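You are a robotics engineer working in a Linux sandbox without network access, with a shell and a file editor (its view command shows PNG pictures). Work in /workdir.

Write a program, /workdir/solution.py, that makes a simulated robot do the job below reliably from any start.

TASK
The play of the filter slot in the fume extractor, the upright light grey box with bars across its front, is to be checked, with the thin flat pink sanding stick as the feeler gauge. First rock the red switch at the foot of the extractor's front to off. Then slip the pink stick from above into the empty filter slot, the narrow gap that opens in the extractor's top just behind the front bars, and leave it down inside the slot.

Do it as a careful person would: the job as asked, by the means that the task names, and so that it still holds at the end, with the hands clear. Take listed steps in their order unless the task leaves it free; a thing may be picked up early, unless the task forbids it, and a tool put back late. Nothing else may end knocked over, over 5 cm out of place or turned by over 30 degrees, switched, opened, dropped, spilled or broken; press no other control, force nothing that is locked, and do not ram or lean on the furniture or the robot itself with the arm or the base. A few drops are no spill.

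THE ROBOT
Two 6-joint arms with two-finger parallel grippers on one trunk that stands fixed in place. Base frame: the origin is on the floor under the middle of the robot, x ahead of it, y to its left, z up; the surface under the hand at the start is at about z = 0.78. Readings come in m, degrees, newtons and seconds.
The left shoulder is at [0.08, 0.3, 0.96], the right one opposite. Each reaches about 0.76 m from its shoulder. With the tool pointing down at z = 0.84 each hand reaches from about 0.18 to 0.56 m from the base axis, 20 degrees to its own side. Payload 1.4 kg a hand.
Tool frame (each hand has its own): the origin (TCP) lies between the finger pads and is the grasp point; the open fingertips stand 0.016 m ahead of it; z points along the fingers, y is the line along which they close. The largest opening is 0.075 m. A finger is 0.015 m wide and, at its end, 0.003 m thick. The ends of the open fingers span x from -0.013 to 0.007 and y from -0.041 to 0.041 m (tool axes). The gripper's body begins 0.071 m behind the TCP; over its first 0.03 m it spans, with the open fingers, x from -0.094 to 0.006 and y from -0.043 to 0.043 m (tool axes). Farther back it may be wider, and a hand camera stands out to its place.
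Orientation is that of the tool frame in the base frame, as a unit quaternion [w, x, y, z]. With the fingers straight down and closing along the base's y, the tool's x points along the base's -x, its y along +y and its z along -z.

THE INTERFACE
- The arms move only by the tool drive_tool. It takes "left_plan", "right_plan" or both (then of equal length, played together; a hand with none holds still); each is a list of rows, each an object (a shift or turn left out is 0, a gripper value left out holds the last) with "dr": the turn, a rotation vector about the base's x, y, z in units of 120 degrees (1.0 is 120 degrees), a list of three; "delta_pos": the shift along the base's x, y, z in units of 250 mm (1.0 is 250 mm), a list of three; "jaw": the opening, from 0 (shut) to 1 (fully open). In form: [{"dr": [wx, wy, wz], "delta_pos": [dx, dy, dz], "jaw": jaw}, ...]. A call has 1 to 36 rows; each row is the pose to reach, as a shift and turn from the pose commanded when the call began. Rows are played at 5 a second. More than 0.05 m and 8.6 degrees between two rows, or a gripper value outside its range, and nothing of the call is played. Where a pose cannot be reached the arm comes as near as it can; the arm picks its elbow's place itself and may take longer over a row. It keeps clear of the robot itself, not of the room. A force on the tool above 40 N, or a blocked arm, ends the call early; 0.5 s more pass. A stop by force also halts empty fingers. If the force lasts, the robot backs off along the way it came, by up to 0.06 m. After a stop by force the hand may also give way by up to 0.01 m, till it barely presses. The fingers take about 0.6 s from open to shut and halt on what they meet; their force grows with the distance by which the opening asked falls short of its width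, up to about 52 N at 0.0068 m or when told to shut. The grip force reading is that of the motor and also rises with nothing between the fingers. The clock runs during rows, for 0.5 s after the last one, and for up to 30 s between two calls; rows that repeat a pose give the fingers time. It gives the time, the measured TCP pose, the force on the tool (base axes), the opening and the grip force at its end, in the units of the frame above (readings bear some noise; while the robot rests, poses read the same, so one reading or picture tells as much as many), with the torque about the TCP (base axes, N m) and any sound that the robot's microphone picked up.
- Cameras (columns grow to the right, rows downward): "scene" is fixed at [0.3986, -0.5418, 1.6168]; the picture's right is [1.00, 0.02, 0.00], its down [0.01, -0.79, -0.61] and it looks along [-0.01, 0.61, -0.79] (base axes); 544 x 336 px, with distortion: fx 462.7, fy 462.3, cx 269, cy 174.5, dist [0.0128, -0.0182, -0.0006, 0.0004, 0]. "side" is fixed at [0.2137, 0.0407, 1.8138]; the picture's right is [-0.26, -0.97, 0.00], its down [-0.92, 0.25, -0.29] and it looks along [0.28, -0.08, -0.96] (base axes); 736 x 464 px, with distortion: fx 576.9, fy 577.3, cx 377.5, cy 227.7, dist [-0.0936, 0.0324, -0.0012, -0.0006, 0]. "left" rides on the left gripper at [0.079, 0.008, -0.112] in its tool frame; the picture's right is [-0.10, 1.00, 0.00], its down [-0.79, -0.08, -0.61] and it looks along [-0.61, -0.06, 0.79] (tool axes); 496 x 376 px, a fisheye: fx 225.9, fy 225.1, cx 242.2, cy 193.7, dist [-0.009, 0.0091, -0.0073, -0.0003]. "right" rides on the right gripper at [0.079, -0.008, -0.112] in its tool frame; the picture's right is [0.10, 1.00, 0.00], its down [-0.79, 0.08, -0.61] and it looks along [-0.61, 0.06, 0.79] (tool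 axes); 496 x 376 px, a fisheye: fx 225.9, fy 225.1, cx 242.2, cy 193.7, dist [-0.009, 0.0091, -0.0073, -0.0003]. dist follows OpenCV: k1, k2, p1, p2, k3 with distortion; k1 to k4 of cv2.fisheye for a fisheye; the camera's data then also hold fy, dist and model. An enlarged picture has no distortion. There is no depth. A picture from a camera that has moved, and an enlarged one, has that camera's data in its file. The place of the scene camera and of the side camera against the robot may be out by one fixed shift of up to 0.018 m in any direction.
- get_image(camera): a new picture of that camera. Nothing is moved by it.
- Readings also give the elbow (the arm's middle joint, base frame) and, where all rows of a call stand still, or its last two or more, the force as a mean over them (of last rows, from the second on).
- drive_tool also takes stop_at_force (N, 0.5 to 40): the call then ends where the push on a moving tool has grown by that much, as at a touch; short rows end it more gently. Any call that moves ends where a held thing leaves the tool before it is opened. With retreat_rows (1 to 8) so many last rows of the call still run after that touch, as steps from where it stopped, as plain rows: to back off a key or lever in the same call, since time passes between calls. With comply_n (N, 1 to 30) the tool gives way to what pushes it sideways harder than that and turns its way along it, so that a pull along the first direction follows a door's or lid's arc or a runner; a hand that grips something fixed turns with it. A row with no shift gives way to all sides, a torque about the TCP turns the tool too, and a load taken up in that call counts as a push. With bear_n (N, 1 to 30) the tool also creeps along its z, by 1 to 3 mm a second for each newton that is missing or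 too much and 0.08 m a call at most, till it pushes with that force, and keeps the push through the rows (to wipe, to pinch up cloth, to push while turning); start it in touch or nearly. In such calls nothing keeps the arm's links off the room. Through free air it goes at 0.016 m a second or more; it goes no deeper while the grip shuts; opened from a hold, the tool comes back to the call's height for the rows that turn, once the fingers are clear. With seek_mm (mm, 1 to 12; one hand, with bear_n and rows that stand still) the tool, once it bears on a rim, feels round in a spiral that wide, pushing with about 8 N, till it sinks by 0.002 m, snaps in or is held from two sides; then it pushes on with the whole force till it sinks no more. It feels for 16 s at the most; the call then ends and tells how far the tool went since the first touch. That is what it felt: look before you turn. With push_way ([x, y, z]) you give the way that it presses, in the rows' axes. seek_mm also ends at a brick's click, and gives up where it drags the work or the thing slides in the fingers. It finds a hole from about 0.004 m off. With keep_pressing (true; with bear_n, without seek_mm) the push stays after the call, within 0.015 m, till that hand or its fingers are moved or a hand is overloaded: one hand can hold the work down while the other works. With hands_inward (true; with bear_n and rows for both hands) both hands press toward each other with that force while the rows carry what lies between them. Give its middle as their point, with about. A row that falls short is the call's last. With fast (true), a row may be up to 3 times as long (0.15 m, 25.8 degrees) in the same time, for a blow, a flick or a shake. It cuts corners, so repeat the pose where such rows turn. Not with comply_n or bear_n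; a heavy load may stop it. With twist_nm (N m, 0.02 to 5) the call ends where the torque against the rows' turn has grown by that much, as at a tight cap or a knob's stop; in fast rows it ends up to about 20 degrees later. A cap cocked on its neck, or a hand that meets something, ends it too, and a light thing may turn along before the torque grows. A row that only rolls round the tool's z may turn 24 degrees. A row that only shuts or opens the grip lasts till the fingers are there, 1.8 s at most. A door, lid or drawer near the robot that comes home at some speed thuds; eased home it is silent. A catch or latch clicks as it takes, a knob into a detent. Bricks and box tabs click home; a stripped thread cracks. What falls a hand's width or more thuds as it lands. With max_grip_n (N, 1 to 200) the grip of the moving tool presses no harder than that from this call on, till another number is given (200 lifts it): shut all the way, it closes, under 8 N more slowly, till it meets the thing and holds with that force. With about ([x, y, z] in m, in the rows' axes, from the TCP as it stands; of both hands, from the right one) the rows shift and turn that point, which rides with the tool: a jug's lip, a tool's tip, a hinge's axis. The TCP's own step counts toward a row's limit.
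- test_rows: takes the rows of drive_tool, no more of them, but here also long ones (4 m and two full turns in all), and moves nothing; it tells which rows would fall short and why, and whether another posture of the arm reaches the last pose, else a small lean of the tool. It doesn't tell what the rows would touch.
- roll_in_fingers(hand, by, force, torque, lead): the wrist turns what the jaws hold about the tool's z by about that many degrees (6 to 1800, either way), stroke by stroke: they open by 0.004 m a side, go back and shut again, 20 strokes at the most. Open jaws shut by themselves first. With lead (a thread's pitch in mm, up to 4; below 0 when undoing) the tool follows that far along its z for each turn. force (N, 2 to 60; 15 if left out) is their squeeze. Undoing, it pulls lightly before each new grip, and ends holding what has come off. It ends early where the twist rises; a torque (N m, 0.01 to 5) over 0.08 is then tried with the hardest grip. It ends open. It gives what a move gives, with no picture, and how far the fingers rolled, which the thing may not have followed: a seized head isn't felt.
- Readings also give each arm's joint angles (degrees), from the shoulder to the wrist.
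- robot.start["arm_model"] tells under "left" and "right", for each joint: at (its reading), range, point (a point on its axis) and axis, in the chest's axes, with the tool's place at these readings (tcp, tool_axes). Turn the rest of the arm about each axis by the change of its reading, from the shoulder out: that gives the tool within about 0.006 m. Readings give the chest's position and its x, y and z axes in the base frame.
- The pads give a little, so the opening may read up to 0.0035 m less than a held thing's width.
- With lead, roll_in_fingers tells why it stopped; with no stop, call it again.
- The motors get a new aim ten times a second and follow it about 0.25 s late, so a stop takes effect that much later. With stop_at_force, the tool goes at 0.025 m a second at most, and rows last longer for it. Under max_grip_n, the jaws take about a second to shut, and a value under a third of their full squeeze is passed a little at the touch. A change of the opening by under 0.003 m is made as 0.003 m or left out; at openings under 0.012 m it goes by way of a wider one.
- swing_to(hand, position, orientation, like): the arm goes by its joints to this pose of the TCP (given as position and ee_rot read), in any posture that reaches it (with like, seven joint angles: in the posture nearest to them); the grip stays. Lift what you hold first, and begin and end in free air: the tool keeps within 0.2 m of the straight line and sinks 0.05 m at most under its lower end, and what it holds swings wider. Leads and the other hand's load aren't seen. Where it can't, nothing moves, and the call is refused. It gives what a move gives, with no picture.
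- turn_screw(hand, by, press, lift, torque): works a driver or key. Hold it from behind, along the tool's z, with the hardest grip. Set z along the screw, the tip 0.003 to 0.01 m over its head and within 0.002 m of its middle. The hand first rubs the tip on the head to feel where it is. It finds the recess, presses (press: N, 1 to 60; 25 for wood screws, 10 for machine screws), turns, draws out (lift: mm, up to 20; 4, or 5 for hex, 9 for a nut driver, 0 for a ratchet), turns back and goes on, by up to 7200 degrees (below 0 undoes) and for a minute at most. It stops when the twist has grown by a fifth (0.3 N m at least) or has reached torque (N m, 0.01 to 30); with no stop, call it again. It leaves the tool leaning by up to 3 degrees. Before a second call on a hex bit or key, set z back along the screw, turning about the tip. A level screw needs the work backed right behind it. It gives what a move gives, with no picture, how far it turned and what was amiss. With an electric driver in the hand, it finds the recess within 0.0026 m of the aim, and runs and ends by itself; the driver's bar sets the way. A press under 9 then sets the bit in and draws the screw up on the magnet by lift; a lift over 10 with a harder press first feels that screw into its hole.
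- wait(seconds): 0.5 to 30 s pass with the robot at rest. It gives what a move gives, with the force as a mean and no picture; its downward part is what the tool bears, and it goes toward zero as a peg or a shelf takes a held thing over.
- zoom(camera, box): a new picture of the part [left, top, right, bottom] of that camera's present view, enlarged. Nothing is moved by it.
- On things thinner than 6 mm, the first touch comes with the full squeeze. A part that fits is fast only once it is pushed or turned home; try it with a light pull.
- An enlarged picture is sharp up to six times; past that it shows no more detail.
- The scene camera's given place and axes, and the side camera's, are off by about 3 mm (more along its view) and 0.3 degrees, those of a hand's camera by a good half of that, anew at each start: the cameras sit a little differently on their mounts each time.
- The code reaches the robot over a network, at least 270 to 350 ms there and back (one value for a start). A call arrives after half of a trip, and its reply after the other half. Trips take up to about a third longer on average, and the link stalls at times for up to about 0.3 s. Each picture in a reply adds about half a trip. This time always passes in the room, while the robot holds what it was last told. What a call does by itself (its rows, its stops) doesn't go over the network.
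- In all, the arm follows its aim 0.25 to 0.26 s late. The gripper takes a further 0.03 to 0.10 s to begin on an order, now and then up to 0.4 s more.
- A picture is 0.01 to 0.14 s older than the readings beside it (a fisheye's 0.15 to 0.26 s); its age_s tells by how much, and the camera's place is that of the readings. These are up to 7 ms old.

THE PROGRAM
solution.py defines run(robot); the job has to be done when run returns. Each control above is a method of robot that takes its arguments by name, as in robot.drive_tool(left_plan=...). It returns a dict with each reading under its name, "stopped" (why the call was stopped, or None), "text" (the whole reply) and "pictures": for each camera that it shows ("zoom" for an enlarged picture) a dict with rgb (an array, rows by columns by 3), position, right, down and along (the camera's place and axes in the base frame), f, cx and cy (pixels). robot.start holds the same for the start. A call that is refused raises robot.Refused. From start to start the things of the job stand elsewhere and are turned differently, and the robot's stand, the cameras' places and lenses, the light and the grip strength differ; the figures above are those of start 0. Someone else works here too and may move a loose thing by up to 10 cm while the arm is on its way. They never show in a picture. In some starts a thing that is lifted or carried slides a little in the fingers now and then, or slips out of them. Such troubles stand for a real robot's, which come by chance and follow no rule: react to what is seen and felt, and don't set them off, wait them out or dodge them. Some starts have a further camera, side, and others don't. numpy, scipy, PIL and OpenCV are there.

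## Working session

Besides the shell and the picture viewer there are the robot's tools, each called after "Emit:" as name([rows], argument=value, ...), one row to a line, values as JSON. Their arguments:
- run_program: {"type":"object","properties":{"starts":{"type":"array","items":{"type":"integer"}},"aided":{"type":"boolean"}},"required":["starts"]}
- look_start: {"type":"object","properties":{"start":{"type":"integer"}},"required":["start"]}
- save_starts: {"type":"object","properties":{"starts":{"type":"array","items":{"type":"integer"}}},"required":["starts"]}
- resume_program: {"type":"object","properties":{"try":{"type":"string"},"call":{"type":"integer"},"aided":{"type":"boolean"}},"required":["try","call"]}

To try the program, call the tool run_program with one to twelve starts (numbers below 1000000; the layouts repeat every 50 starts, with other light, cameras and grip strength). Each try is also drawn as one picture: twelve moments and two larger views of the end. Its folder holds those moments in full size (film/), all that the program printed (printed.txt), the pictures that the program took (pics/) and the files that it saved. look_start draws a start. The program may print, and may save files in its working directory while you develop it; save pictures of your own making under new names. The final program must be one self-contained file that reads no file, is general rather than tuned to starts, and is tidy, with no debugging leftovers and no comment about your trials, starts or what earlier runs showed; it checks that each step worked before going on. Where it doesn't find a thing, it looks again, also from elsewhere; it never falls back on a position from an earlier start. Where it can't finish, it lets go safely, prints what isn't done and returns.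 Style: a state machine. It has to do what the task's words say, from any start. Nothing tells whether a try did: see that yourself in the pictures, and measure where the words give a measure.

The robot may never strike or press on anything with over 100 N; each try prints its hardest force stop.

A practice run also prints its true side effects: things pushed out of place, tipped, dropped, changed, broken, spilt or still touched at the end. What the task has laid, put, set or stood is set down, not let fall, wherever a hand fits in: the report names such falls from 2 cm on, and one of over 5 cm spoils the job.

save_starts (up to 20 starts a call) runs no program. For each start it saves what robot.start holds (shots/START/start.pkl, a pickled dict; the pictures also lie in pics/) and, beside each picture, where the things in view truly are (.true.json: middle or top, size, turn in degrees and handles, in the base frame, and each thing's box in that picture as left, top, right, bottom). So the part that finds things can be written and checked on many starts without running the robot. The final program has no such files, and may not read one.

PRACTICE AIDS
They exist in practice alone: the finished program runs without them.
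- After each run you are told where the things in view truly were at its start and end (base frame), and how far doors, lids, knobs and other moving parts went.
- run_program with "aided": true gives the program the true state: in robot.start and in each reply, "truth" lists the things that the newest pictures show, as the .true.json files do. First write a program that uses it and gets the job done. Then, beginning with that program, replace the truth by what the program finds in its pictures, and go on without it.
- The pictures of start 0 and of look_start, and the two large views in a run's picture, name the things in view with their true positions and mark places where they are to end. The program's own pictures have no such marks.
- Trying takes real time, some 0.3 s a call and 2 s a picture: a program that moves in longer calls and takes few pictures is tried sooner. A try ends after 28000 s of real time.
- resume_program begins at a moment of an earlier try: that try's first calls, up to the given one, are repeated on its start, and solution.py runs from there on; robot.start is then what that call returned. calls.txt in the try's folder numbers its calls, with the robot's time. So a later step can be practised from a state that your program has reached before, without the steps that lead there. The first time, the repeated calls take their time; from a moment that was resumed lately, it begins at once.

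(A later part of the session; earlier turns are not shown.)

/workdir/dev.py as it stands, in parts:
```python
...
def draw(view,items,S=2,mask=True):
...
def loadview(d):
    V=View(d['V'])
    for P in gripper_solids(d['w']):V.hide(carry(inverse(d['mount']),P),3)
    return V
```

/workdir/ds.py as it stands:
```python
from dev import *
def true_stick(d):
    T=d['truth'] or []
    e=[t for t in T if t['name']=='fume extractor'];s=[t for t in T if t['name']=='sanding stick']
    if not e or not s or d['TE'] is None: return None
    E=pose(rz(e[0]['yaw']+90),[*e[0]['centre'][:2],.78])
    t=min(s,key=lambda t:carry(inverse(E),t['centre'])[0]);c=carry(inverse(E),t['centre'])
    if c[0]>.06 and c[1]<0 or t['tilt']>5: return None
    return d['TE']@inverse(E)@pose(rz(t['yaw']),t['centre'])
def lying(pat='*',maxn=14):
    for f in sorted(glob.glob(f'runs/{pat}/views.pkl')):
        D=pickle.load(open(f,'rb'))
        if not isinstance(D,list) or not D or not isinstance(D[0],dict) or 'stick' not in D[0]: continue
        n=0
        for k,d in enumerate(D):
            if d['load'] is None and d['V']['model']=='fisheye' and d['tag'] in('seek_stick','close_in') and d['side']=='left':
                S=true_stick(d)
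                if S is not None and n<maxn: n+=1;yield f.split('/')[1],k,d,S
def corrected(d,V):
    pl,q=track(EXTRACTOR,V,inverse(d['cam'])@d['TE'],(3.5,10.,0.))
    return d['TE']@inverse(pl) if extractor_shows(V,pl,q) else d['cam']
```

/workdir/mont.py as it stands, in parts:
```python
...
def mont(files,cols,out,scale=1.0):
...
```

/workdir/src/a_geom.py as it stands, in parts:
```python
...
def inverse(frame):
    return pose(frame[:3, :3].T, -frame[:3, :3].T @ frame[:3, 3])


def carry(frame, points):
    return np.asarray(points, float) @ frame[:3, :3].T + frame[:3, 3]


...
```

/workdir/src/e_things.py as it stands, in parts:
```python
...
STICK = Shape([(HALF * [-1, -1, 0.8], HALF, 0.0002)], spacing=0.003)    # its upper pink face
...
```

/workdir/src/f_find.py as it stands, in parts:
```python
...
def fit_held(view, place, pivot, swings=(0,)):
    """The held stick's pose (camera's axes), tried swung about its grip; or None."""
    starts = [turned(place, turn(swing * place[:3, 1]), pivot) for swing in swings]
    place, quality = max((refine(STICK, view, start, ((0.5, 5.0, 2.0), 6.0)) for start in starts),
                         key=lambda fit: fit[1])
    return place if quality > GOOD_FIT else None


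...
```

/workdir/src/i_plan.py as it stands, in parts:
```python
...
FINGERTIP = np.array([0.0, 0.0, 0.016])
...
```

```bash
cd /workdir && for s in 0 2 3 4 6 7 8 10 11 12 13 16; do echo -n "$s: "; grep 'load tip' runs/011_start$s/log.txt | head -10 | sed 's/.*tip \[//; s/\] lean/ /; s/side.*//' | awk '{printf "(%.0f %.1f %.0f) ",$1,$3,$4}'; echo; done; cat > t9.py <<'E'
from ds import *
ims=[]
for run,k in (('011_start12',52),('011_start13',22),('011_start7',12)):
    d=pickle.load(open(f'runs/{run}/views.pkl','rb'))[k];V=loadview(d)
    pl=fit_held(V,inverse(d['mount'])@d['load'],carry(inverse(d['mount']),FINGERTIP),(0,-8,8))
    print(carry(inverse(d['mount']@pl),FINGERTIP)*1000,V.size,V.focal)
    im=draw(V,[(STICK,pl,(0,255,0)),(STICK,inverse(d['mount'])@d['load'],(0,0,255))],2);ims.append(im)
mont(ims,3,'v/a.png')
E
python3 t9.py
```

```text
0: (2 -0.7 0) (-55 0.4 16) (-55 2.8 14) (-54 5.4 15) (-54 5.3 15) (-54 5.6 14) (-54 5.8 13) (-54 5.1 13) (-54 0.7 16) 
2: (-3 -1.4 1) (-58 0.8 16) (-58 3.5 14) (-58 4.2 15) (-58 4.4 15) (-58 4.4 15) (-58 5.2 14) (-58 5.1 13) (-58 1.5 15) 
3: (6 3.0 -41) (-61 -1.4 18) (-61 -3.4 16) (-60 3.9 14) (-60 3.5 15) (-60 3.4 15) (-60 4.7 12) (-60 4.6 12) (-60 -3.2 16) 
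4: (-1 -0.1 -16) (-61 -2.0 17) (-61 0.3 15) (-60 2.2 16) (-60 2.2 16) (-60 2.0 16) (-60 2.7 14) (-60 2.0 14) (-60 -1.6 16) 
6: (-59 -2.8 14) (-59 2.2 10) (-56 5.3 11) (-56 4.5 12) (-56 3.8 12) (-56 4.9 10) (-56 4.1 10) (-56 -1.2 13) 
7: (-57 -2.2 14) (-57 1.7 11) (-55 2.8 12) (-56 2.5 13) (-56 2.6 13) (-56 3.3 11) (-56 2.8 11) (-56 -0.7 13) 
8: (-59 3.2 15) 
10: (-60 2.2 17) (-58 1.2 16) (-58 3.9 14) (-56 7.2 14) (-57 6.7 14) (-57 6.6 14) (-57 6.9 13) (-57 6.5 13) (-57 1.8 15) 
11: (-2 2.3 -31) (-60 -0.5 15) (-60 1.2 14) (-59 3.4 14) (-59 3.3 14) (-59 3.3 14) (-59 3.2 13) (-59 2.8 13) (-59 -0.4 15) 
12: (-60 3.1 16) (-56 3.0 16) 
13: (-0 -0.5 -38) (-60 2.8 16) (-58 3.0 16) (-59 3.1 16) (-59 4.1 18) (-58 3.1 16) (-58 3.6 17) (-58 2.8 16) (-59 4.8 17) (-60 3.4 16) 
16: (58 0.6 -39) (-57 -3.0 14) (-57 1.9 11) (-55 3.4 12) (-56 2.9 12) (-56 2.7 12) (-56 3.4 11) (-56 3.4 10) (-56 -1.5 13) 
[-54.5375   0.4676   2.8223] [496 496] [382.5 382.5]
[-59.0364  -1.2147   0.4129] [496 496] [379.5 379.5]
[-57.239   -0.4164  -2.4697] [496 496] [377.3 377.3]
```

View /workdir/v/a.png

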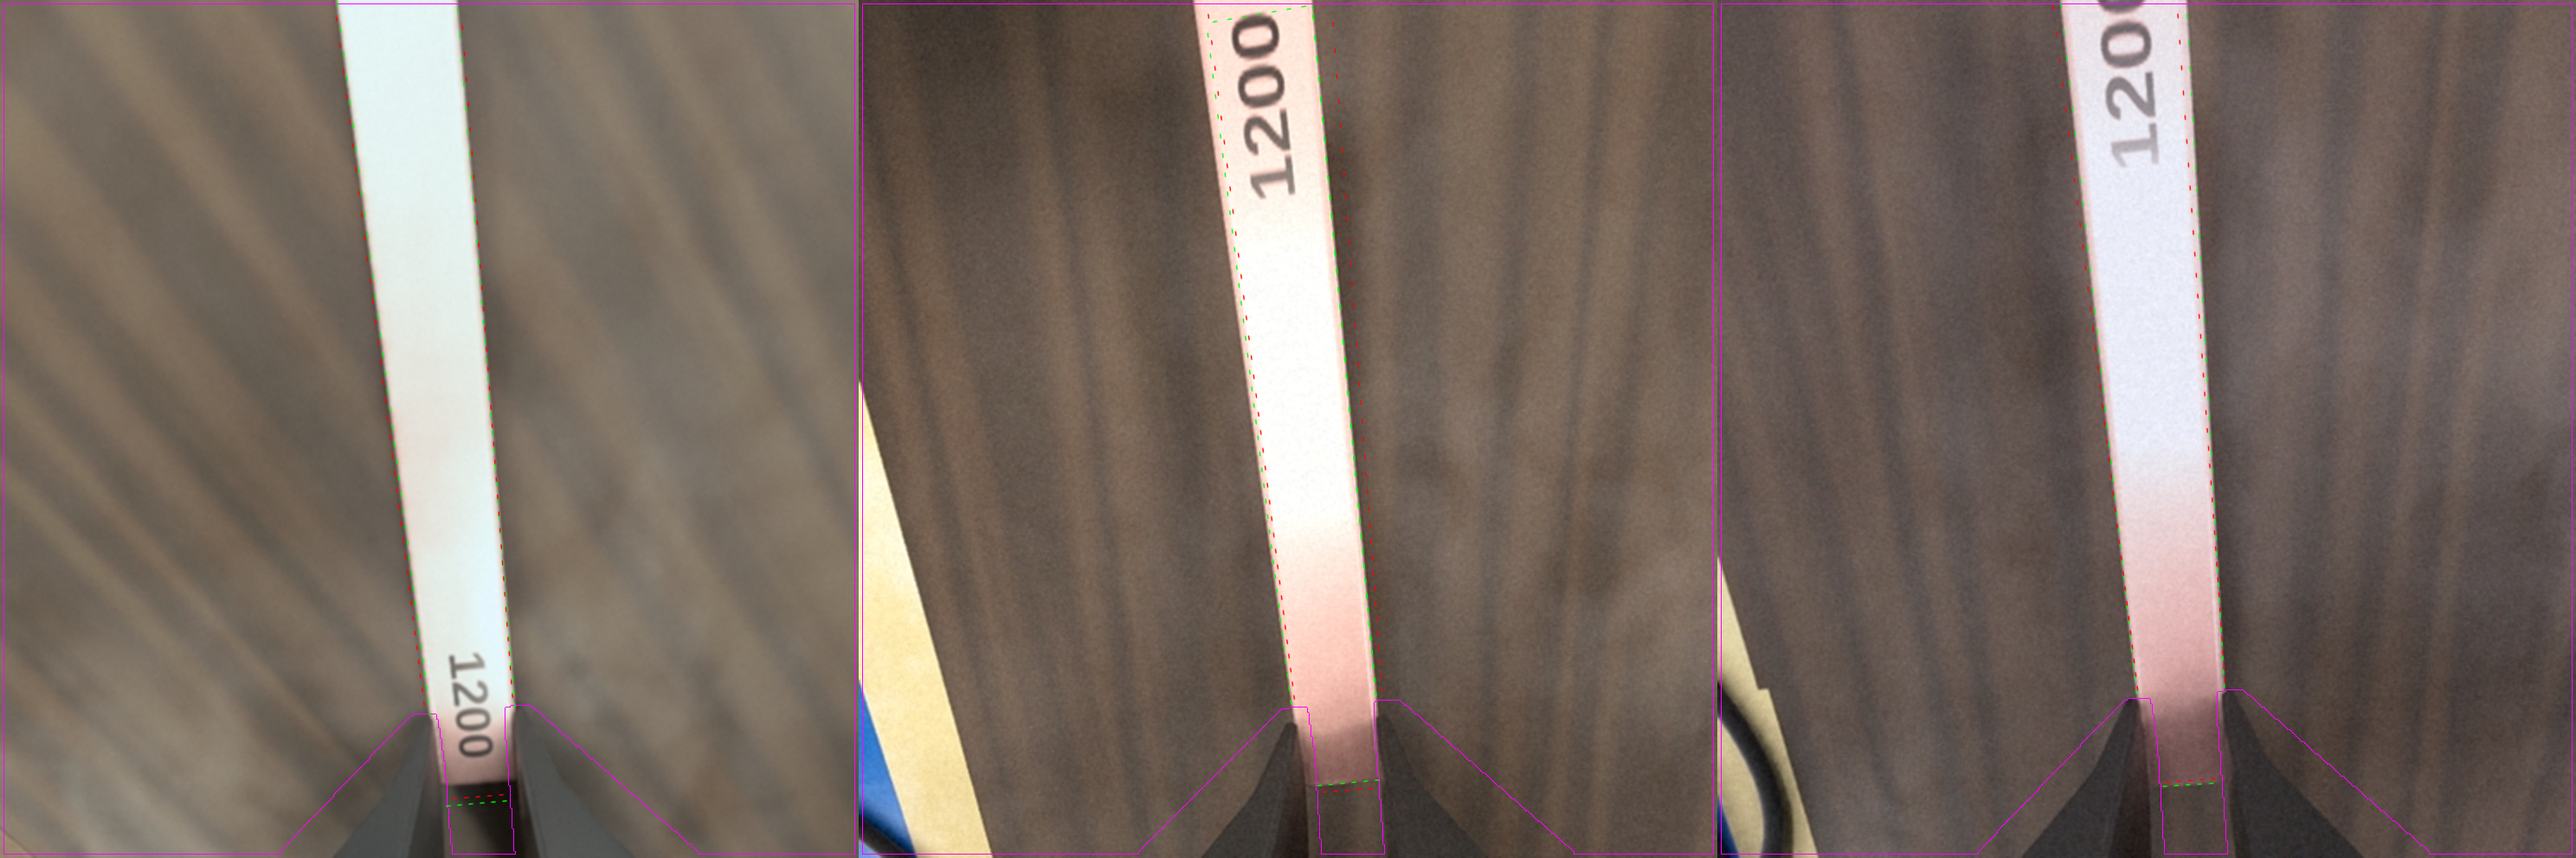

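```bash
cd /workdir && ls && cat build.sh && cat src/j_job.py
```

```text
__pycache__
build.sh
dev.py
dev_head.py
ds.py
lib.py
mont.py
old
p1.py
pics
runs
shots
solution.py
src
start0
summ.py
t1.py
t10.py
t2.py
t3.py
t4.py
t5.py
t6.py
t7.py
t8.py
t9.py
tail.py
v
#!/bin/bash
# usage: build.sh [tail.py]
cat src/[a-w]_*.py $@ > solution.py
python3 -m py_compile solution.py && wc -l solution.py
# --------------------------------------------------------------------------
# The job
# --------------------------------------------------------------------------

# Poses near the robot from which a hand looks over the bench: (x, y outward, z, pitch, swing).
LOOKOUTS = [(0.31, 0.25, 1.04, 45, -18), (0.31, 0.2, 1.0, 25, -20), (0.28, 0.3, 1.06, 50, -40),
            (0.28, 0.3, 1.06, 45, 10), (0.28, 0.14, 1.0, 15, -30)]
PARKED = (0.26, 0.36, 1.0, 30, 0)
OVER_TOP = 0.245                        # height of the stick's foot on its way over the extractor
MOST_SETBACKS = 10
MOST_STATES = 120


def station(hand, x, y, z, pitch, swing):
    return pose(rz(hand.outward * swing) @ ry(-pitch) @ DOWN, [x, hand.outward * y, z])


class Job:
    """A state machine: each state does one step, checks it and returns the next state."""

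    def __init__(self, robot):
        self.link = Link(robot)
        self.left, self.right = Hand(self.link, "left"), Hand(self.link, "right")
        self.hand = self.left           # the hand at work on the stick
        self.extractor = None           # its pose, to which all else is related
        self.stick = self.grasp = self.spot = self.entry = None
        self.switched_off = self.slotted = False

    def run(self):
        state, setbacks = self.draw_back, 0
        for _ in range(MOST_STATES):
            try:
                state = state()
            except Setback as setback:
                print(f"Setback in {state.__name__}: {setback}.")
                state, setbacks = self.recover, setbacks + 1
            if state is None or setbacks > MOST_SETBACKS:
                break
        self.finish()

    # ---- Looking and getting about

    def sight(self, hand):
        """Look with a hand and correct it by the extractor: (view, its pose there or None)."""
        view = hand.look()
        clear = view.clear.copy()
        if hand.load is not None:
            view.hide(carry(inverse(hand.mount) @ hand.load, corners(-HALF, HALF)), 5)
        place, quality = None, 0.0
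        if self.extractor is not None:
            place, quality = track(EXTRACTOR, view, inverse(hand.camera()) @ self.extractor,
                                   (3.5, 10.0, 0.0))
        if place is None or not extractor_shows(view, place, quality):
            place = find_extractor(view, hand.camera())
        view.clear = clear
        if place is None:
            return view, None
        tool = inverse(hand.mount @ place)
        if self.extractor is None or not hand.near(self.extractor @ tool, 0.04, 10):
            facing = levelled(hand.camera() @ place)[:3, :3]
            self.extractor = pose(facing, hand.pose()[:3, 3] - facing @ tool[:3, 3])
        hand.correct(self.extractor @ inverse(place))
        return view, place

    def must_sight(self, hand):
        view, place = self.sight(hand)
        if place is None:
            raise Setback("the extractor is not where it was")
        return view, place

    def go_to(self, hand, post):
        """Take an empty hand, with its fingers shut, to a lookout or to its parking place."""
        goal = station(hand, *post)
        if self.extractor is None:
            hand.move(goal, 0.0)
        elif not hand.near(goal, 0.03, 6):
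            travel(hand, self.extractor, goal, 0.0)

    # ---- The extractor and its switch

    def draw_back(self):
        for hand in (self.left, self.right):
            here = hand.pose()
            hand.move(pose(here[:3, :3], [min(here[0, 3], 0.3), here[1, 3], 0.95]), 0.0)
        return self.seek_extractor

    def seek_extractor(self):
        for lookout, hand in itertools.product(LOOKOUTS, (self.right, self.left)):
            self.go_to(hand, lookout)
            if self.sight(hand)[1] is not None:
                return self.switch_off
        raise Setback("the extractor was not found")

    def read_switch(self, hand):
        """The switch's tilt as a hand sees it, or None."""
        view, place = self.must_sight(hand)
        angle = rocker_angle(hand.look_closer(view, carry(place, [ROCKER_PIVOT]), 45), place)
        return rocker_angle(view, place) if angle is None else angle

    def switch_off(self):
        hand = self.right if carry(self.extractor, ROCKER_PIVOT)[1] < 0.03 else self.left
        attitude = ry(-45) @ DOWN @ rz(90 * hand.outward)
        tip = FINGERTIP + [-0.001, 0.002 * hand.outward, 0]

        def aim(x, z):
            return self.extractor @ pose(attitude, [x, ROCKER_PIVOT[1], z] - attitude @ tip)

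        def reached():
            return carry(inverse(self.extractor) @ hand.pose(), tip)

        def press(height):
            hand.move(aim(-0.078, height + 0.002))
            self.must_sight(hand)
            for _ in range(12):
                if reached()[0] < -0.062:
                    hand.move(aim(reached()[0] + 0.003, height + 0.002))
            resting = hand.reading("force")
            for _ in range(14):
                rise = np.clip(height - reached()[2], -0.001, 0.002)
                hand.step(self.extractor[:3, :3] @ [0.003, 0, rise])
                if ("click" in self.link.reading["text"] or reached()[0] > -0.048
                        or np.linalg.norm(hand.reading("force") - resting) > 9):
                    break
            hand.move(aim(-0.085, 0.02))

        travel(hand, self.extractor, aim(-0.125, 0.08), 0.0)
        self.must_sight(hand)
        for height in (0.0125, 0.0145, 0.011, None):
            hand.move(aim(-0.095, 0.04))
            angle = self.read_switch(hand)
            if angle is not None and angle < -ROCKER_ON / 4:
                break
            if height is None:
                raise Setback("the switch did not go over")
            press(height)
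        self.switched_off = True
        self.go_to(hand, PARKED)
        return None if self.slotted else self.seek_stick

    # ---- Picking up the stick

    def spot_stick(self, view, camera, expected=None):
        """The pose of the stick where a view shows it on the bench, or None."""
        place = find_stick(view, inverse(camera) @ self.extractor)
        if place is None and expected is not None:
            place = fit_lying(view, inverse(camera) @ expected)
        if place is None:
            return None
        level = self.extractor[2, 3] + HALF[2]
        middle = view.on_level(view.project(place[:3, 3]), level, camera)[0]
        return levelled(pose((camera @ place)[:3, :3], middle))

    def seek_stick(self):
        for hand in (self.left, self.right):
            for lookout in LOOKOUTS[1:] + LOOKOUTS[:1]:
                self.go_to(hand, lookout)
                self.stick = self.spot_stick(self.sight(hand)[0], hand.camera())
                if self.stick is not None:
                    return self.choose_grasp
            self.go_to(hand, PARKED)
        for name in sorted({"scene", "side"} & set(self.link.robot.start["pictures"])):
            view = View(self.link.call("get_image", camera=name)["pictures"][name])
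            self.stick = self.spot_stick(view, view.frame)
            if self.stick is not None:
                return self.choose_grasp
        raise Setback("the pink stick was not found")

    def choose_grasp(self):
        for hand, other in itertools.permutations((self.left, self.right)):
            plan = (end_grasp(hand, self.extractor, self.stick)
                    or shift_grasp(hand, self.extractor, self.stick))
            if plan is not None:
                self.hand, (self.stick, self.grasp, self.spot) = hand, plan
                self.go_to(other, PARKED)
                return self.close_in
        raise Setback("no hand can take the stick where it lies")

    def close_in(self):
        hand = self.hand
        travel(hand, self.extractor, above(hand, self.stick @ self.grasp, 0.08), OPENING)
        seen = self.spot_stick(self.sight(hand)[0], hand.camera(), self.stick)
        if seen is None:
            raise Setback("the stick is not where it was")
        seen = max(both_ways(seen), key=lambda way: way[:3, 0] @ self.stick[:3, 0])
        step, self.stick = inverse(self.stick) @ seen, seen
        if np.linalg.norm(step[:2, 3]) > 0.025 or abs(heading(step[:3, 0])) > 10:
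            return self.choose_grasp
        for height in (0.045, HOVER):
            hand.settle(above(hand, self.stick @ self.grasp, height), 0.004, 1.5, 3)
            place = fit_lying(hand.look(), inverse(hand.camera()) @ self.stick)
            if place is None:
                raise Setback("the stick is no longer under the hand")
            hand.offset[2] += self.stick[2, 3] - (hand.camera() @ place)[2, 3]
            self.stick = levelled(hand.camera() @ place)
        return self.take

    def touch_down(self, hand, goal):
        """Lower a hand onto the bench, and take the height that it finds as the bench's."""
        hand.settle(shifted(goal, 0.014 * UP), 0.002, 1.0, 3)
        for push in (5, 5, 7, 9, 11, 11):
            before = hand.pose()[2, 3]
            hand.move(shifted(goal, -0.01 * UP), pace=0.004, stop_at_force=push)
            rest = hand.miss(goal)[0][2]
            stuck = push > 10 and before - hand.pose()[2, 3] < 0.001
            if rest > -0.002 or stuck and rest > -0.015:
                hand.offset[2] += rest
                return
        raise Setback("the hand did not get down to the bench")

    def take(self):
        hand = self.hand
        self.touch_down(hand, self.stick @ self.grasp)
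        hand.step(-0.003 * UP, 0.0, 3)
        if abs(hand.reading("width") - 2 * HALF[1]) > 0.005:
            hand.step(0.003 * UP, OPENING, 3)
            raise Setback("the fingers missed the stick")
        hand.load = inverse(self.grasp)
        hand.move(above(hand, hand.pose(), 0.04), pace=0.01)
        self.see_load(hand, hand.look())
        if self.spot is not None:
            return self.lay_handy
        along, _, height = carry(inverse(hand.load), FINGERTIP)
        if abs(along + HALF[0] - OVERHANG) > 0.009 or height > HALF[2] - 0.001:
            raise Setback("the fingers hold the stick badly")
        return self.bring_to_slot

    def see_load(self, hand, view, ends=True):
        """Measure how the stick sits in the fingers; without `ends`, only how it is swung."""
        pivot = carry(inverse(hand.mount), FINGERTIP)
        place = fit_held(view, inverse(hand.mount) @ hand.load, pivot, range(-24, 25, 8))
        if place is None:
            raise Setback("the stick is not where the fingers took it")
        closer = hand.look_closer(view, carry(place, corners(-HALF, HALF)), 25)
        finer = fit_held(closer, place, pivot)
        load = hand.mount @ (place if finer is None else finer)
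        if not ends:
            slid = carry(inverse(load), FINGERTIP) - carry(inverse(hand.load), FINGERTIP)
            load = load @ pose(place=[slid[0], 0, 0])
        hand.load = load

    def lay_handy(self):
        hand = self.hand
        goal = self.spot @ inverse(hand.load)
        travel(hand, self.extractor, above(hand, goal, 0.04))
        self.touch_down(hand, goal)
        hand.load = None
        hand.step(0 * UP, OPENING, 3)
        hand.move(above(hand, hand.pose(), 0.06))
        self.stick = self.spot
        return self.choose_grasp

    # ---- Putting it into the slot

    def over_slot(self, height, back=0.0):
        tool = slot_pose(self.extractor, self.hand.load, *self.entry, height)
        return shifted(tool, -back * self.extractor[:3, 0])

    def foot(self):
        """The held stick's lower end, in the extractor's axes."""
        return carry(inverse(self.extractor) @ self.hand.pose() @ self.hand.load, [HALF[0], 0, 0])

    def bring_to_slot(self):
        hand = self.hand
        self.entry = slot_entry(hand, self.extractor, hand.load)
        if self.entry is None:
            raise Setback("the slot is out of reach with this grasp")
        travel(hand, self.extractor, self.over_slot(0.09, 0.08))
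        self.see_load(hand, self.must_sight(hand)[0], ends=False)
        hand.settle(self.over_slot(0.11, 0.06), 0.005)
        self.must_sight(hand)
        hand.settle(self.over_slot(OVER_TOP, 0.06), 0.008, 2.0)
        self.see_load(hand, hand.look())
        hand.move(self.over_slot(OVER_TOP))
        return self.lower

    def sink(self, height):
        """Lower the upright stick in short steps that keep it on the slot's middle."""
        hand = self.hand
        for _ in range(16):
            aside, _, foot = self.foot() - [SLOT_MIDDLE, 0, 0]
            if abs(aside) > 0.012 and foot < TOP_BAR[2]:
                raise Setback("the stick has missed the slot")
            astray = abs(aside) > 0.003 or not hand.near(self.over_slot(foot), 0.01, 1.5)
            if foot < height + 0.002 and not astray:
                return
            stopped = hand.move(self.over_slot(max(height, foot - (0.001 if astray else 0.009))))
            if stopped or np.any(np.abs(hand.reading("force")) > [18, 18, 10]):
                break
        raise Setback("the stick does not go down freely")

    def lower(self):
        hand = self.hand
        self.sink(0.218)
        self.see_load(hand, hand.look())
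        self.sink(0.218)
        for height in (0.192, 0.165, 0.125, 0.08):
            self.sink(height)
            self.see_load(hand, self.sight(hand)[0], ends=False)
        for _ in range(8):
            gap = carry(inverse(hand.pose()) @ self.extractor, TOP_BAR + [0, self.entry[0], 0])[0]
            if gap < 0.009:
                break
            hand.move(self.over_slot(self.foot()[2] - min(gap - 0.007, 0.007)))
        self.must_sight(hand)
        if abs(self.foot()[0] - SLOT_MIDDLE) > 0.012 or self.foot()[2] > SLOT[0][2] + 0.035:
            raise Setback("the stick is not down in the slot")
        return self.let_go

    def let_go(self):
        hand = self.hand
        hand.load = None
        hand.step(0 * UP, 0.034, 3)
        clear = shifted(hand.pose(), 0.03 * UP)
        hand.move(clear, pace=0.006)
        hand.settle(clear, 0.012, 3.0)
        hand.move(shifted(clear, -0.08 * self.extractor[:3, 0]))
        return self.check

    def check(self):
        """See from the front whether the stick is in the slot and the switch still off."""
        self.go_to(self.hand, PARKED)
        for hand in (self.right, self.left):
            self.go_to(hand, LOOKOUTS[0])
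            view, place = self.sight(hand)
            if place is not None:
                closer = hand.look_closer(view, carry(place, corners(*CASE)), 5)
                self.slotted = stick_in_slot(closer, place)
            if self.slotted:
                self.switched_off = (self.read_switch(hand) or 0) < ROCKER_ON / 2
                return None if self.switched_off else self.switch_off
            self.go_to(hand, PARKED)
        return self.seek_stick

    # ---- When a step hasn't worked out

    def recover(self):
        """Get clear; a stick that is still held is laid down, to be taken anew."""
        hand = self.hand
        if hand.load is None:
            for hand in (self.left, self.right):
                if self.extractor is not None and clearances(
                        hand, self.extractor, hand.angles(), OPENING).min() < 0.04:
                    hand.move(shifted(above(hand, hand.pose(), 0.05),
                                      -0.015 * self.extractor[:3, 0]), pace=0.01)
            return self.check if self.switched_off else self.seek_extractor
        if self.entry is not None and box_distance(self.foot(), CASE[0], CASE[1] + 0.1 * UP) < 0.02:
            for height in np.linspace(self.foot()[2], OVER_TOP, 7)[1:]:
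                hand.move(shifted(hand.pose(), (height - self.foot()[2]) * UP), pace=0.01)
            hand.move(self.over_slot(OVER_TOP, 0.08))
        self.spot = nearest_spot(hand, self.extractor, handy_spots(hand, self.extractor),
                                 hand.pose() @ hand.load, inverse(hand.load))
        if self.spot is None:
            hand.load = inverse(self.grasp)
            raise Setback("there is no place to lay the stick as it is held")
        return self.lay_handy

    def finish(self):
        """Lay down what is still held, take the hands clear and tell what is not done."""
        for _ in range(3):
            with contextlib.suppress(Setback):
                if not (self.switched_off and self.slotted) and self.recover() == self.lay_handy:
                    self.lay_handy()
                for hand in (self.left, self.right):
                    self.go_to(hand, PARKED)
                break
        if not self.switched_off:
            print("Not done: the extractor is not switched off.")
        if not self.slotted:
            print("Not done: the pink stick is not seen in the filter slot.")


def run(robot):
    Job(robot).run()
```

```bash
cd /workdir && cat src/a_geom.py src/g_arm.py src/h_room.py src/i_plan.py
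```

```text
import contextlib
import itertools

import cv2
import numpy as np
from scipy.linalg import block_diag
from scipy.spatial.transform import Rotation

# --------------------------------------------------------------------------
# Geometry
# --------------------------------------------------------------------------

UP = np.array([0.0, 0.0, 1.0])
DOWN = np.diag([-1.0, 1.0, -1.0])       # the tool with its fingers straight down


def turn(vector):
    """The rotation matrix of a rotation vector in degrees."""
    return cv2.Rodrigues(np.radians(np.asarray(vector, float)))[0]


def turn_of(matrix):
    """The rotation vector, in degrees, of a rotation matrix."""
    return Rotation.from_matrix(matrix).as_rotvec(degrees=True)


def rx(angle):
    return turn([angle, 0, 0])


def ry(angle):
    return turn([0, angle, 0])


def rz(angle):
    return turn([0, 0, angle])


def pose(rotation=None, place=(0, 0, 0)):
    frame = np.eye(4)
    if rotation is not None:
        frame[:3, :3] = rotation
    frame[:3, 3] = place
    return frame


def inverse(frame):
    return pose(frame[:3, :3].T, -frame[:3, :3].T @ frame[:3, 3])


def carry(frame, points):
    return np.asarray(points, float) @ frame[:3, :3].T + frame[:3, 3]


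def shifted(frame, shift):
    return pose(frame[:3, :3], frame[:3, 3] + shift)


def turned(frame, rotation, pivot):
    return pose(rotation, pivot - rotation @ pivot) @ frame


def unit(vectors):
    vectors = np.asarray(vectors, float)
    return vectors / (np.linalg.norm(vectors, axis=-1, keepdims=True) + 1e-12)


def squared_up(matrix):
    left, _, right = np.linalg.svd(matrix)
    return left @ right


def heading(vector):
    return np.degrees(np.arctan2(vector[1], vector[0]))


def ramp(values, start, full):
    """0 at `start` and beyond, rising to 1 at `full`."""
    return np.clip((values - start) / (full - start), 0, 1)


def corners(low, high):
    return np.array(list(itertools.product(*zip(low, high))), float)


def box_distance(points, low, high):
    outside = np.maximum(np.asarray(low) - points, points - np.asarray(high))
    return np.linalg.norm(np.maximum(outside, 0), axis=-1)


# --------------------------------------------------------------------------
# The arms
# --------------------------------------------------------------------------

class Setback(Exception):
    """A step didn't work out."""


class Linkage:
    """An arm's joints: the tool's pose from their angles, and the other way round."""

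    def __init__(self, model, chest):
        limits = np.array(model["range"], float)
        self.free = np.flatnonzero(limits[:, 1] > limits[:, 0])
        self.low, self.high = limits[self.free].T
        self.rest = np.array(model["at"], float)[self.free]
        self.points = carry(chest, np.array(model["point"])[self.free])
        self.axes = unit(np.array(model["axis"])[self.free]) @ chest[:3, :3].T
        self.tool = chest @ pose(squared_up(np.array(model["tool_axes"]).T), model["tcp"])

    def forward(self, angles):
        """The tool's pose, and a point on each joint and its axis."""
        frame, points, axes = np.eye(4), [], []
        for point, axis, angle in zip(self.points, self.axes, angles - self.rest):
            points.append(carry(frame, point))
            axes.append(frame[:3, :3] @ axis)
            rotation = turn(axis * angle)
            frame = frame @ pose(rotation, point - rotation @ point)
        return frame @ self.tool, np.array(points), np.array(axes)

    def solve(self, goal, angles=None):
        """The angles that reach a pose, or None."""
        angles = self.rest if angles is None else angles
        for _ in range(30):
            tool, points, axes = self.forward(angles)
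            twist = cv2.Rodrigues(goal[:3, :3] @ tool[:3, :3].T)[0].ravel()
            miss = np.r_[goal[:3, 3] - tool[:3, 3], 0.2 * twist]
            if np.linalg.norm(miss) < 3e-4:
                return angles
            slopes = np.hstack([np.cross(axes, tool[:3, 3] - points), 0.2 * axes])
            step = np.linalg.solve(slopes @ slopes.T + 1e-4 * np.eye(6), slopes @ miss)
            step *= min(1.0, 0.5 / np.abs(step).max())
            angles = np.clip(angles + np.degrees(step), self.low, self.high)
        return None

    def leeway(self, goal):
        """The degrees that the joints keep from their ends and the elbow from straight."""
        angles = self.solve(goal)
        if angles is None:
            return -1.0
        shoulder, elbow, wrist = self.forward(angles)[1][1:4]
        bend = np.degrees(np.arccos(unit(elbow - shoulder) @ unit(wrist - elbow)))
        return min(bend - 15, *(angles - self.low), *(self.high - angles))


class Link:
    """Calls to the robot, with its newest readings."""

    def __init__(self, robot):
        self.robot, self.reading = robot, dict(robot.start)

    def call(self, name, **arguments):
        try:
            reply = getattr(self.robot, name)(**arguments)
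        except self.robot.Refused as refusal:
            raise Setback(f"the robot refused a call: {refusal}") from None
        self.reading.update(reply)
        return reply


class Hand:
    """One arm with its gripper and camera. Its poses are the readings as corrected by sight."""

    def __init__(self, link, side):
        self.link, self.side = link, side
        self.outward = 1 if side == "left" else -1
        start = link.reading
        chest = pose(squared_up(np.array(start["chest axes"]).T), start["chest position"])
        self.linkage = Linkage(start["arm_model"][side], chest)
        self.mount = inverse(self.read()) @ View(start["pictures"][side]).frame
        self.twist, self.offset = np.eye(3), np.zeros(3)
        self.load = None                # the held stick's pose in the tool's axes

    def reading(self, name):
        return np.array(self.link.reading[f"{self.side}_{name}"], float)

    def angles(self):
        return self.reading("joint angles")[self.linkage.free]

    def read(self):
        return pose(Rotation.from_quat(np.roll(self.reading("ee_rot"), -1)).as_matrix(),
                    self.reading("position"))

    def as_true(self, tool):
        return pose(self.twist @ tool[:3, :3], tool[:3, 3] + self.offset)

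    def as_read(self, tool):
        return pose(self.twist.T @ tool[:3, :3], tool[:3, 3] - self.offset)

    def pose(self):
        return self.as_true(self.read())

    def camera(self):
        return self.pose() @ self.mount

    def correct(self, camera):
        """Take a camera pose that a picture has shown as the true one."""
        tool, read = camera @ inverse(self.mount), self.read()
        self.twist, self.offset = tool[:3, :3] @ read[:3, :3].T, tool[:3, 3] - read[:3, 3]

    def look(self, box=None):
        """A new picture, or an enlarged part of one, with the gripper left out."""
        if box is None:
            view = View(self.link.call("get_image", camera=self.side)["pictures"][self.side])
        else:
            view = View(self.link.call("zoom", camera=self.side, box=box)["pictures"]["zoom"])
        for solid in gripper_solids(self.reading("width")):
            view.hide(carry(inverse(self.mount), solid), 3)
        return view

    def look_closer(self, view, points, margin):
        """An enlarged picture of the part of a view round points (camera's axes)."""
        pixels = view.project(points)
        box = np.clip([pixels.min(0) - margin, pixels.max(0) + margin], 0, view.size)
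        return self.look(box.astype(int).ravel().tolist())

    def play(self, poses, opening=None, **guards):
        """Lead the tool through poses, each taken as a step from the first; tells any stop."""
        rows = [{"delta_pos": list((tool[:3, 3] - poses[0][:3, 3]) / 0.25),
                 "dr": list(turn_of(tool[:3, :3] @ poses[0][:3, :3].T) / 120)}
                for tool in [*poses[1:], poses[-1]]]
        if opening is not None:
            rows = [{**row, "jaw": opening / 0.075} for row in rows]
        reply = self.link.call("drive_tool", **{f"{self.side}_plan": rows}, **guards)
        if self.load is not None and self.reading("width") < HALF[1]:
            self.load = None
            raise Setback("the stick slipped from the fingers")
        return reply["stopped"]

    def step(self, shift, opening=None, rows=1):
        """Shift the tool from where it was last told to be."""
        self.play([pose(place=k * shift) for k in np.linspace(0, 1, rows + 1)], opening)

    def miss(self, goal):
        """The shift and the turn that are left to a pose."""
        here = self.pose()
        return goal[:3, 3] - here[:3, 3], turn_of(goal[:3, :3] @ here[:3, :3].T)

    def near(self, goal, metres, degrees):
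        shift, twist = self.miss(goal)
        return np.linalg.norm(shift) < metres and np.linalg.norm(twist) < degrees

    def move(self, goal, opening=None, pace=0.02, **guards):
        """Go straight to a pose."""
        shift, twist = self.miss(goal)
        count = max(np.linalg.norm(shift) / pace, np.linalg.norm(twist) / 6)
        shares = np.linspace(0, 1, min(int(count) + 2, 35))
        return self.play([pose(turn(twist * k), shift * k) for k in shares], opening, **guards)

    def settle(self, goal, within=0.002, degrees=1.0, rounds=4):
        """Take up, in free air, what the joints' friction has left of the way to a pose."""
        for _ in range(rounds):
            if self.near(goal, within, degrees):
                return
            if self.move(goal):
                raise Setback(f"the {self.side} hand was stopped")


# --------------------------------------------------------------------------
# Room to move
# --------------------------------------------------------------------------

# Balls (x, y, z, radius in the tool's axes) round the gripper's body, motor and camera.
BODY = np.array(
    [(x, y, -0.08, 0.026) for x in (-0.073, -0.044, -0.015) for y in (-0.03, 0, 0.03)]
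    + [(-0.044, 0, -0.12, 0.038), (-0.044, 0, -0.16, 0.038),
       (0.079, 0, -0.112, 0.025), (0.045, 0, -0.125, 0.02), (0.015, 0, -0.13, 0.02)])
# The same round one finger, with y counted from its pad.
FINGER = np.array([(0, 0.002, 0.012, 0.005), (-0.004, 0.004, 0.002, 0.01),
                   (-0.01, 0.005, -0.013, 0.016), (-0.015, 0.008, -0.038, 0.022),
                   (-0.04, 0.008, -0.04, 0.022)])
# Behind the extractor's face the bench is taken to be crowded up to this height.
CROWDED = np.array([0.06, -2.0, 0.0]), np.array([2.0, 2.0, 0.22])


def clearances(hand, extractor, angles, width, load=None):
    """How far an arm in a posture stays from the extractor, from the crowd and from the bench."""
    tool, joints, _ = hand.linkage.forward(angles)
    balls = [BODY, *((FINGER + [0, width / 2, 0, 0]) * [1, side, 1, 1] for side in (-1, 1))]
    if load is not None:
        along = np.linspace(-0.9, 0.9, 8)[:, None] * [HALF[0], 0, 0]
        balls.append(np.c_[carry(load, along), np.full(8, HALF[1])])
    balls = np.vstack(balls)
    forearm = np.vstack([np.linspace(joints[2], joints[3], 6), joints[4]]) + hand.offset
    middles = carry(inverse(extractor), np.vstack([carry(hand.as_true(tool), balls[:, :3]),
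                                                   forearm]))
    radii = np.r_[balls[:, 3], np.full(len(forearm), 0.042)]
    bulky = radii > 0.018
    return np.array([np.min(box_distance(middles, *CASE) - radii),
                     np.min((box_distance(middles, *CROWDED) - radii)[bulky]),
                     np.min(middles[:, 2] - radii)])


def route(hand, extractor, goal, width):
    """Postures from the present one to a pose's, with a detour where the direct way is tight."""
    first = hand.angles()
    last = hand.linkage.solve(hand.as_read(goal))
    if last is None:
        raise Setback(f"the {hand.side} hand can't reach its goal")

    def room(angles):
        return clearances(hand, extractor, angles, width, hand.load)

    def shortfall(stops):
        line = np.vstack([np.linspace(a, b, 12) for a, b in zip(stops, stops[1:])])
        gone = np.r_[0, np.cumsum(np.abs(np.diff(line, axis=0)).max(1))][:, None] / 1500
        wanted = np.minimum(0.035, np.minimum(room(first) + gone, room(last) + gone[-1] - gone))
        return np.max(wanted - [room(angles) for angles in line])

    ways = [[first, last]]
    for back, lift, share in itertools.product((0.0, 0.05, 0.1), (0.04, 0.1), (0.5, 0.15, 0.85)):
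        between = first + share * (last - first)
        tool = hand.linkage.forward(between)[0]
        via = hand.linkage.solve(shifted(tool, lift * UP - back * extractor[:3, 0]), between)
        if via is not None:
            ways.append([first, via, last])
    for stops in ways:
        if shortfall(stops) < 0.003:
            return stops
    stops = min(ways, key=shortfall)
    if shortfall(stops) > 0.02:
        raise Setback(f"the {hand.side} hand has no clear way")
    return stops


def travel(hand, extractor, goal, opening=None):
    """Take a hand to a pose through free air, by its joints."""
    stops = route(hand, extractor, goal, max(hand.reading("width"), opening or 0))
    poses = [hand.linkage.forward(stops[0])[0]]
    for a, b in zip(stops, stops[1:]):
        line = [hand.linkage.forward(angles)[0] for angles in np.linspace(a, b, 120)]
        for tool in line:
            step = inverse(poses[-1]) @ tool
            if (np.linalg.norm(step[:3, 3]) > 0.02 or np.linalg.norm(turn_of(step[:3, :3])) > 5
                    or tool is line[-1]):
                poses.append(tool)
    for k in range(0, len(poses) - 1, 34):
        stopped = hand.play(poses[k:k + 35], opening)
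        if stopped:
            raise Setback(f"the {hand.side} hand was stopped on its way: {stopped}")


# --------------------------------------------------------------------------
# Choosing grasps
# --------------------------------------------------------------------------

FINGERTIP = np.array([0.0, 0.0, 0.016])
OPENING = 0.042                         # of the fingers on their way round the stick
OVERHANG = 0.012                        # of the stick's end beyond the fingertips' middle
HOVER = 0.018                           # height over a grasp from which it is aimed
END_GRASPS = [(OVERHANG - HALF[0], lean) for lean in (15, 10, 5)]
SHIFT_GRASPS = list(itertools.product((0.0, -0.02, 0.02, -0.04, 0.04, -0.058, 0.058),
                                      (15, 0, -15, -30, -40)))


def grasp_pose(along, lean):
    """The tool in the stick's axes: fingertips on the bench, camera toward the stick's +x end."""
    attitude = rz(180) @ ry(lean) @ DOWN
    height = 0.004 * abs(np.sin(np.radians(lean))) - HALF[2]
    return pose(attitude, [along, 0, height] - attitude @ FINGERTIP)


def both_ways(stick):
    return [stick, stick @ pose(rz(180))]


def above(hand, tool, height):
    """A pose raised by a height, leaning outward where the wrist needs that."""
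    lifted = shifted(tool, height * UP)
    axis = unit(np.cross(tool[:3, 3] - hand.linkage.points[0], UP))
    for lean in range(0, 41, 4):
        raised = turned(lifted, turn(lean * axis), lifted[:3, 3])
        if hand.linkage.leeway(hand.as_read(raised)) > 2:
            return raised
    return lifted


def ease(hand, extractor, tool):
    """The reach and room that a pose on the bench leaves: 0 too little, 0.5 fair, 1 ample."""
    leeway = hand.linkage.leeway(hand.as_read(tool))
    if leeway < 0:
        return 0.0
    case, crowd, _ = clearances(hand, extractor, hand.linkage.solve(hand.as_read(tool)), OPENING)
    marks = 0.0, 0.5, 1.0
    return min(np.interp(leeway, (2, 7, 17), marks), np.interp(case, (0.004, 0.016, 0.034), marks),
               np.interp(crowd, (-0.03, 0.008, 0.02), marks))


def slot_pose(extractor, load, y, swing, height):
    """The tool that holds the stick upright over the slot's middle, its foot at a height."""
    middle = [SLOT_MIDDLE, y, height + HALF[0]]
    return extractor @ pose(rz(swing) @ ry(90) @ rx(180), middle) @ inverse(load)


def slot_entry(hand, extractor, load):
    """Where along the slot, and how swung about its length, the stick goes in best; or None."""
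    for swing, y in itertools.product((0, -8, -16, -24), (0.04, 0.05)):
        entry = hand.outward * y, hand.outward * swing
        if all(hand.linkage.leeway(hand.as_read(slot_pose(extractor, load, *entry, height))) > 8
               for height in (CASE[1][2] + 0.04, SLOT[0][2])):
            return entry
    return None


def end_grasp(hand, extractor, stick):
    """A grasp of the stick's end that suits the slot: (stick, grasp, None), or None."""
    for along, lean in END_GRASPS:
        grasp = grasp_pose(along, lean)
        way = max(both_ways(stick), key=lambda way: ease(hand, extractor, way @ grasp))
        if (ease(hand, extractor, way @ grasp) >= 0.5
                and slot_entry(hand, extractor, inverse(grasp))):
            return way, grasp, None
    return None


def handy_spots(hand, extractor):
    """Poses on the free front strip of the bench where a hand can take the stick by its end."""
    spots = [extractor @ pose(rz(hand.outward * yaw), [x, hand.outward * y, HALF[2]])
             for x, y, yaw in itertools.product((-0.05, -0.08, -0.11), (0.2, 0.24, 0.28),
                                                (-75, -90, -105, -120))]
    grasp = grasp_pose(*END_GRASPS[0])
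    return [spot for spot in spots if ease(hand, extractor, spot @ grasp) > 0.9]


def nearest_spot(hand, extractor, spots, stick, grasp):
    """The spot, of those that a grasp can reach, to which the stick has the least way; or None."""
    def effort(spot):
        step = inverse(stick) @ spot
        return np.linalg.norm(step[:3, 3]) + np.linalg.norm(turn_of(step[:3, :3])) / 1000

    targets = sorted((way for spot in spots for way in both_ways(spot)), key=effort)
    return next((spot for spot in targets if ease(hand, extractor, spot @ grasp) > 0.55), None)


def shift_grasp(hand, extractor, stick):
    """A grasp that can bring the stick to a handy spot: (stick, grasp, spot), or None."""
    options = []
    for way, (along, lean) in itertools.product(both_ways(stick), SHIFT_GRASPS):
        grasp = grasp_pose(along, lean)
        spare = ease(hand, extractor, way @ grasp)
        if spare > 0:
            options.append((spare - 4 * abs(along) - abs(lean) / 300, way, grasp))
    spots = handy_spots(hand, extractor)
    for _, way, grasp in sorted(options, key=lambda option: -option[0]):
        spot = nearest_spot(hand, extractor, spots, way, grasp)
        if spot is not None:
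            return way, grasp, spot
    return None
```

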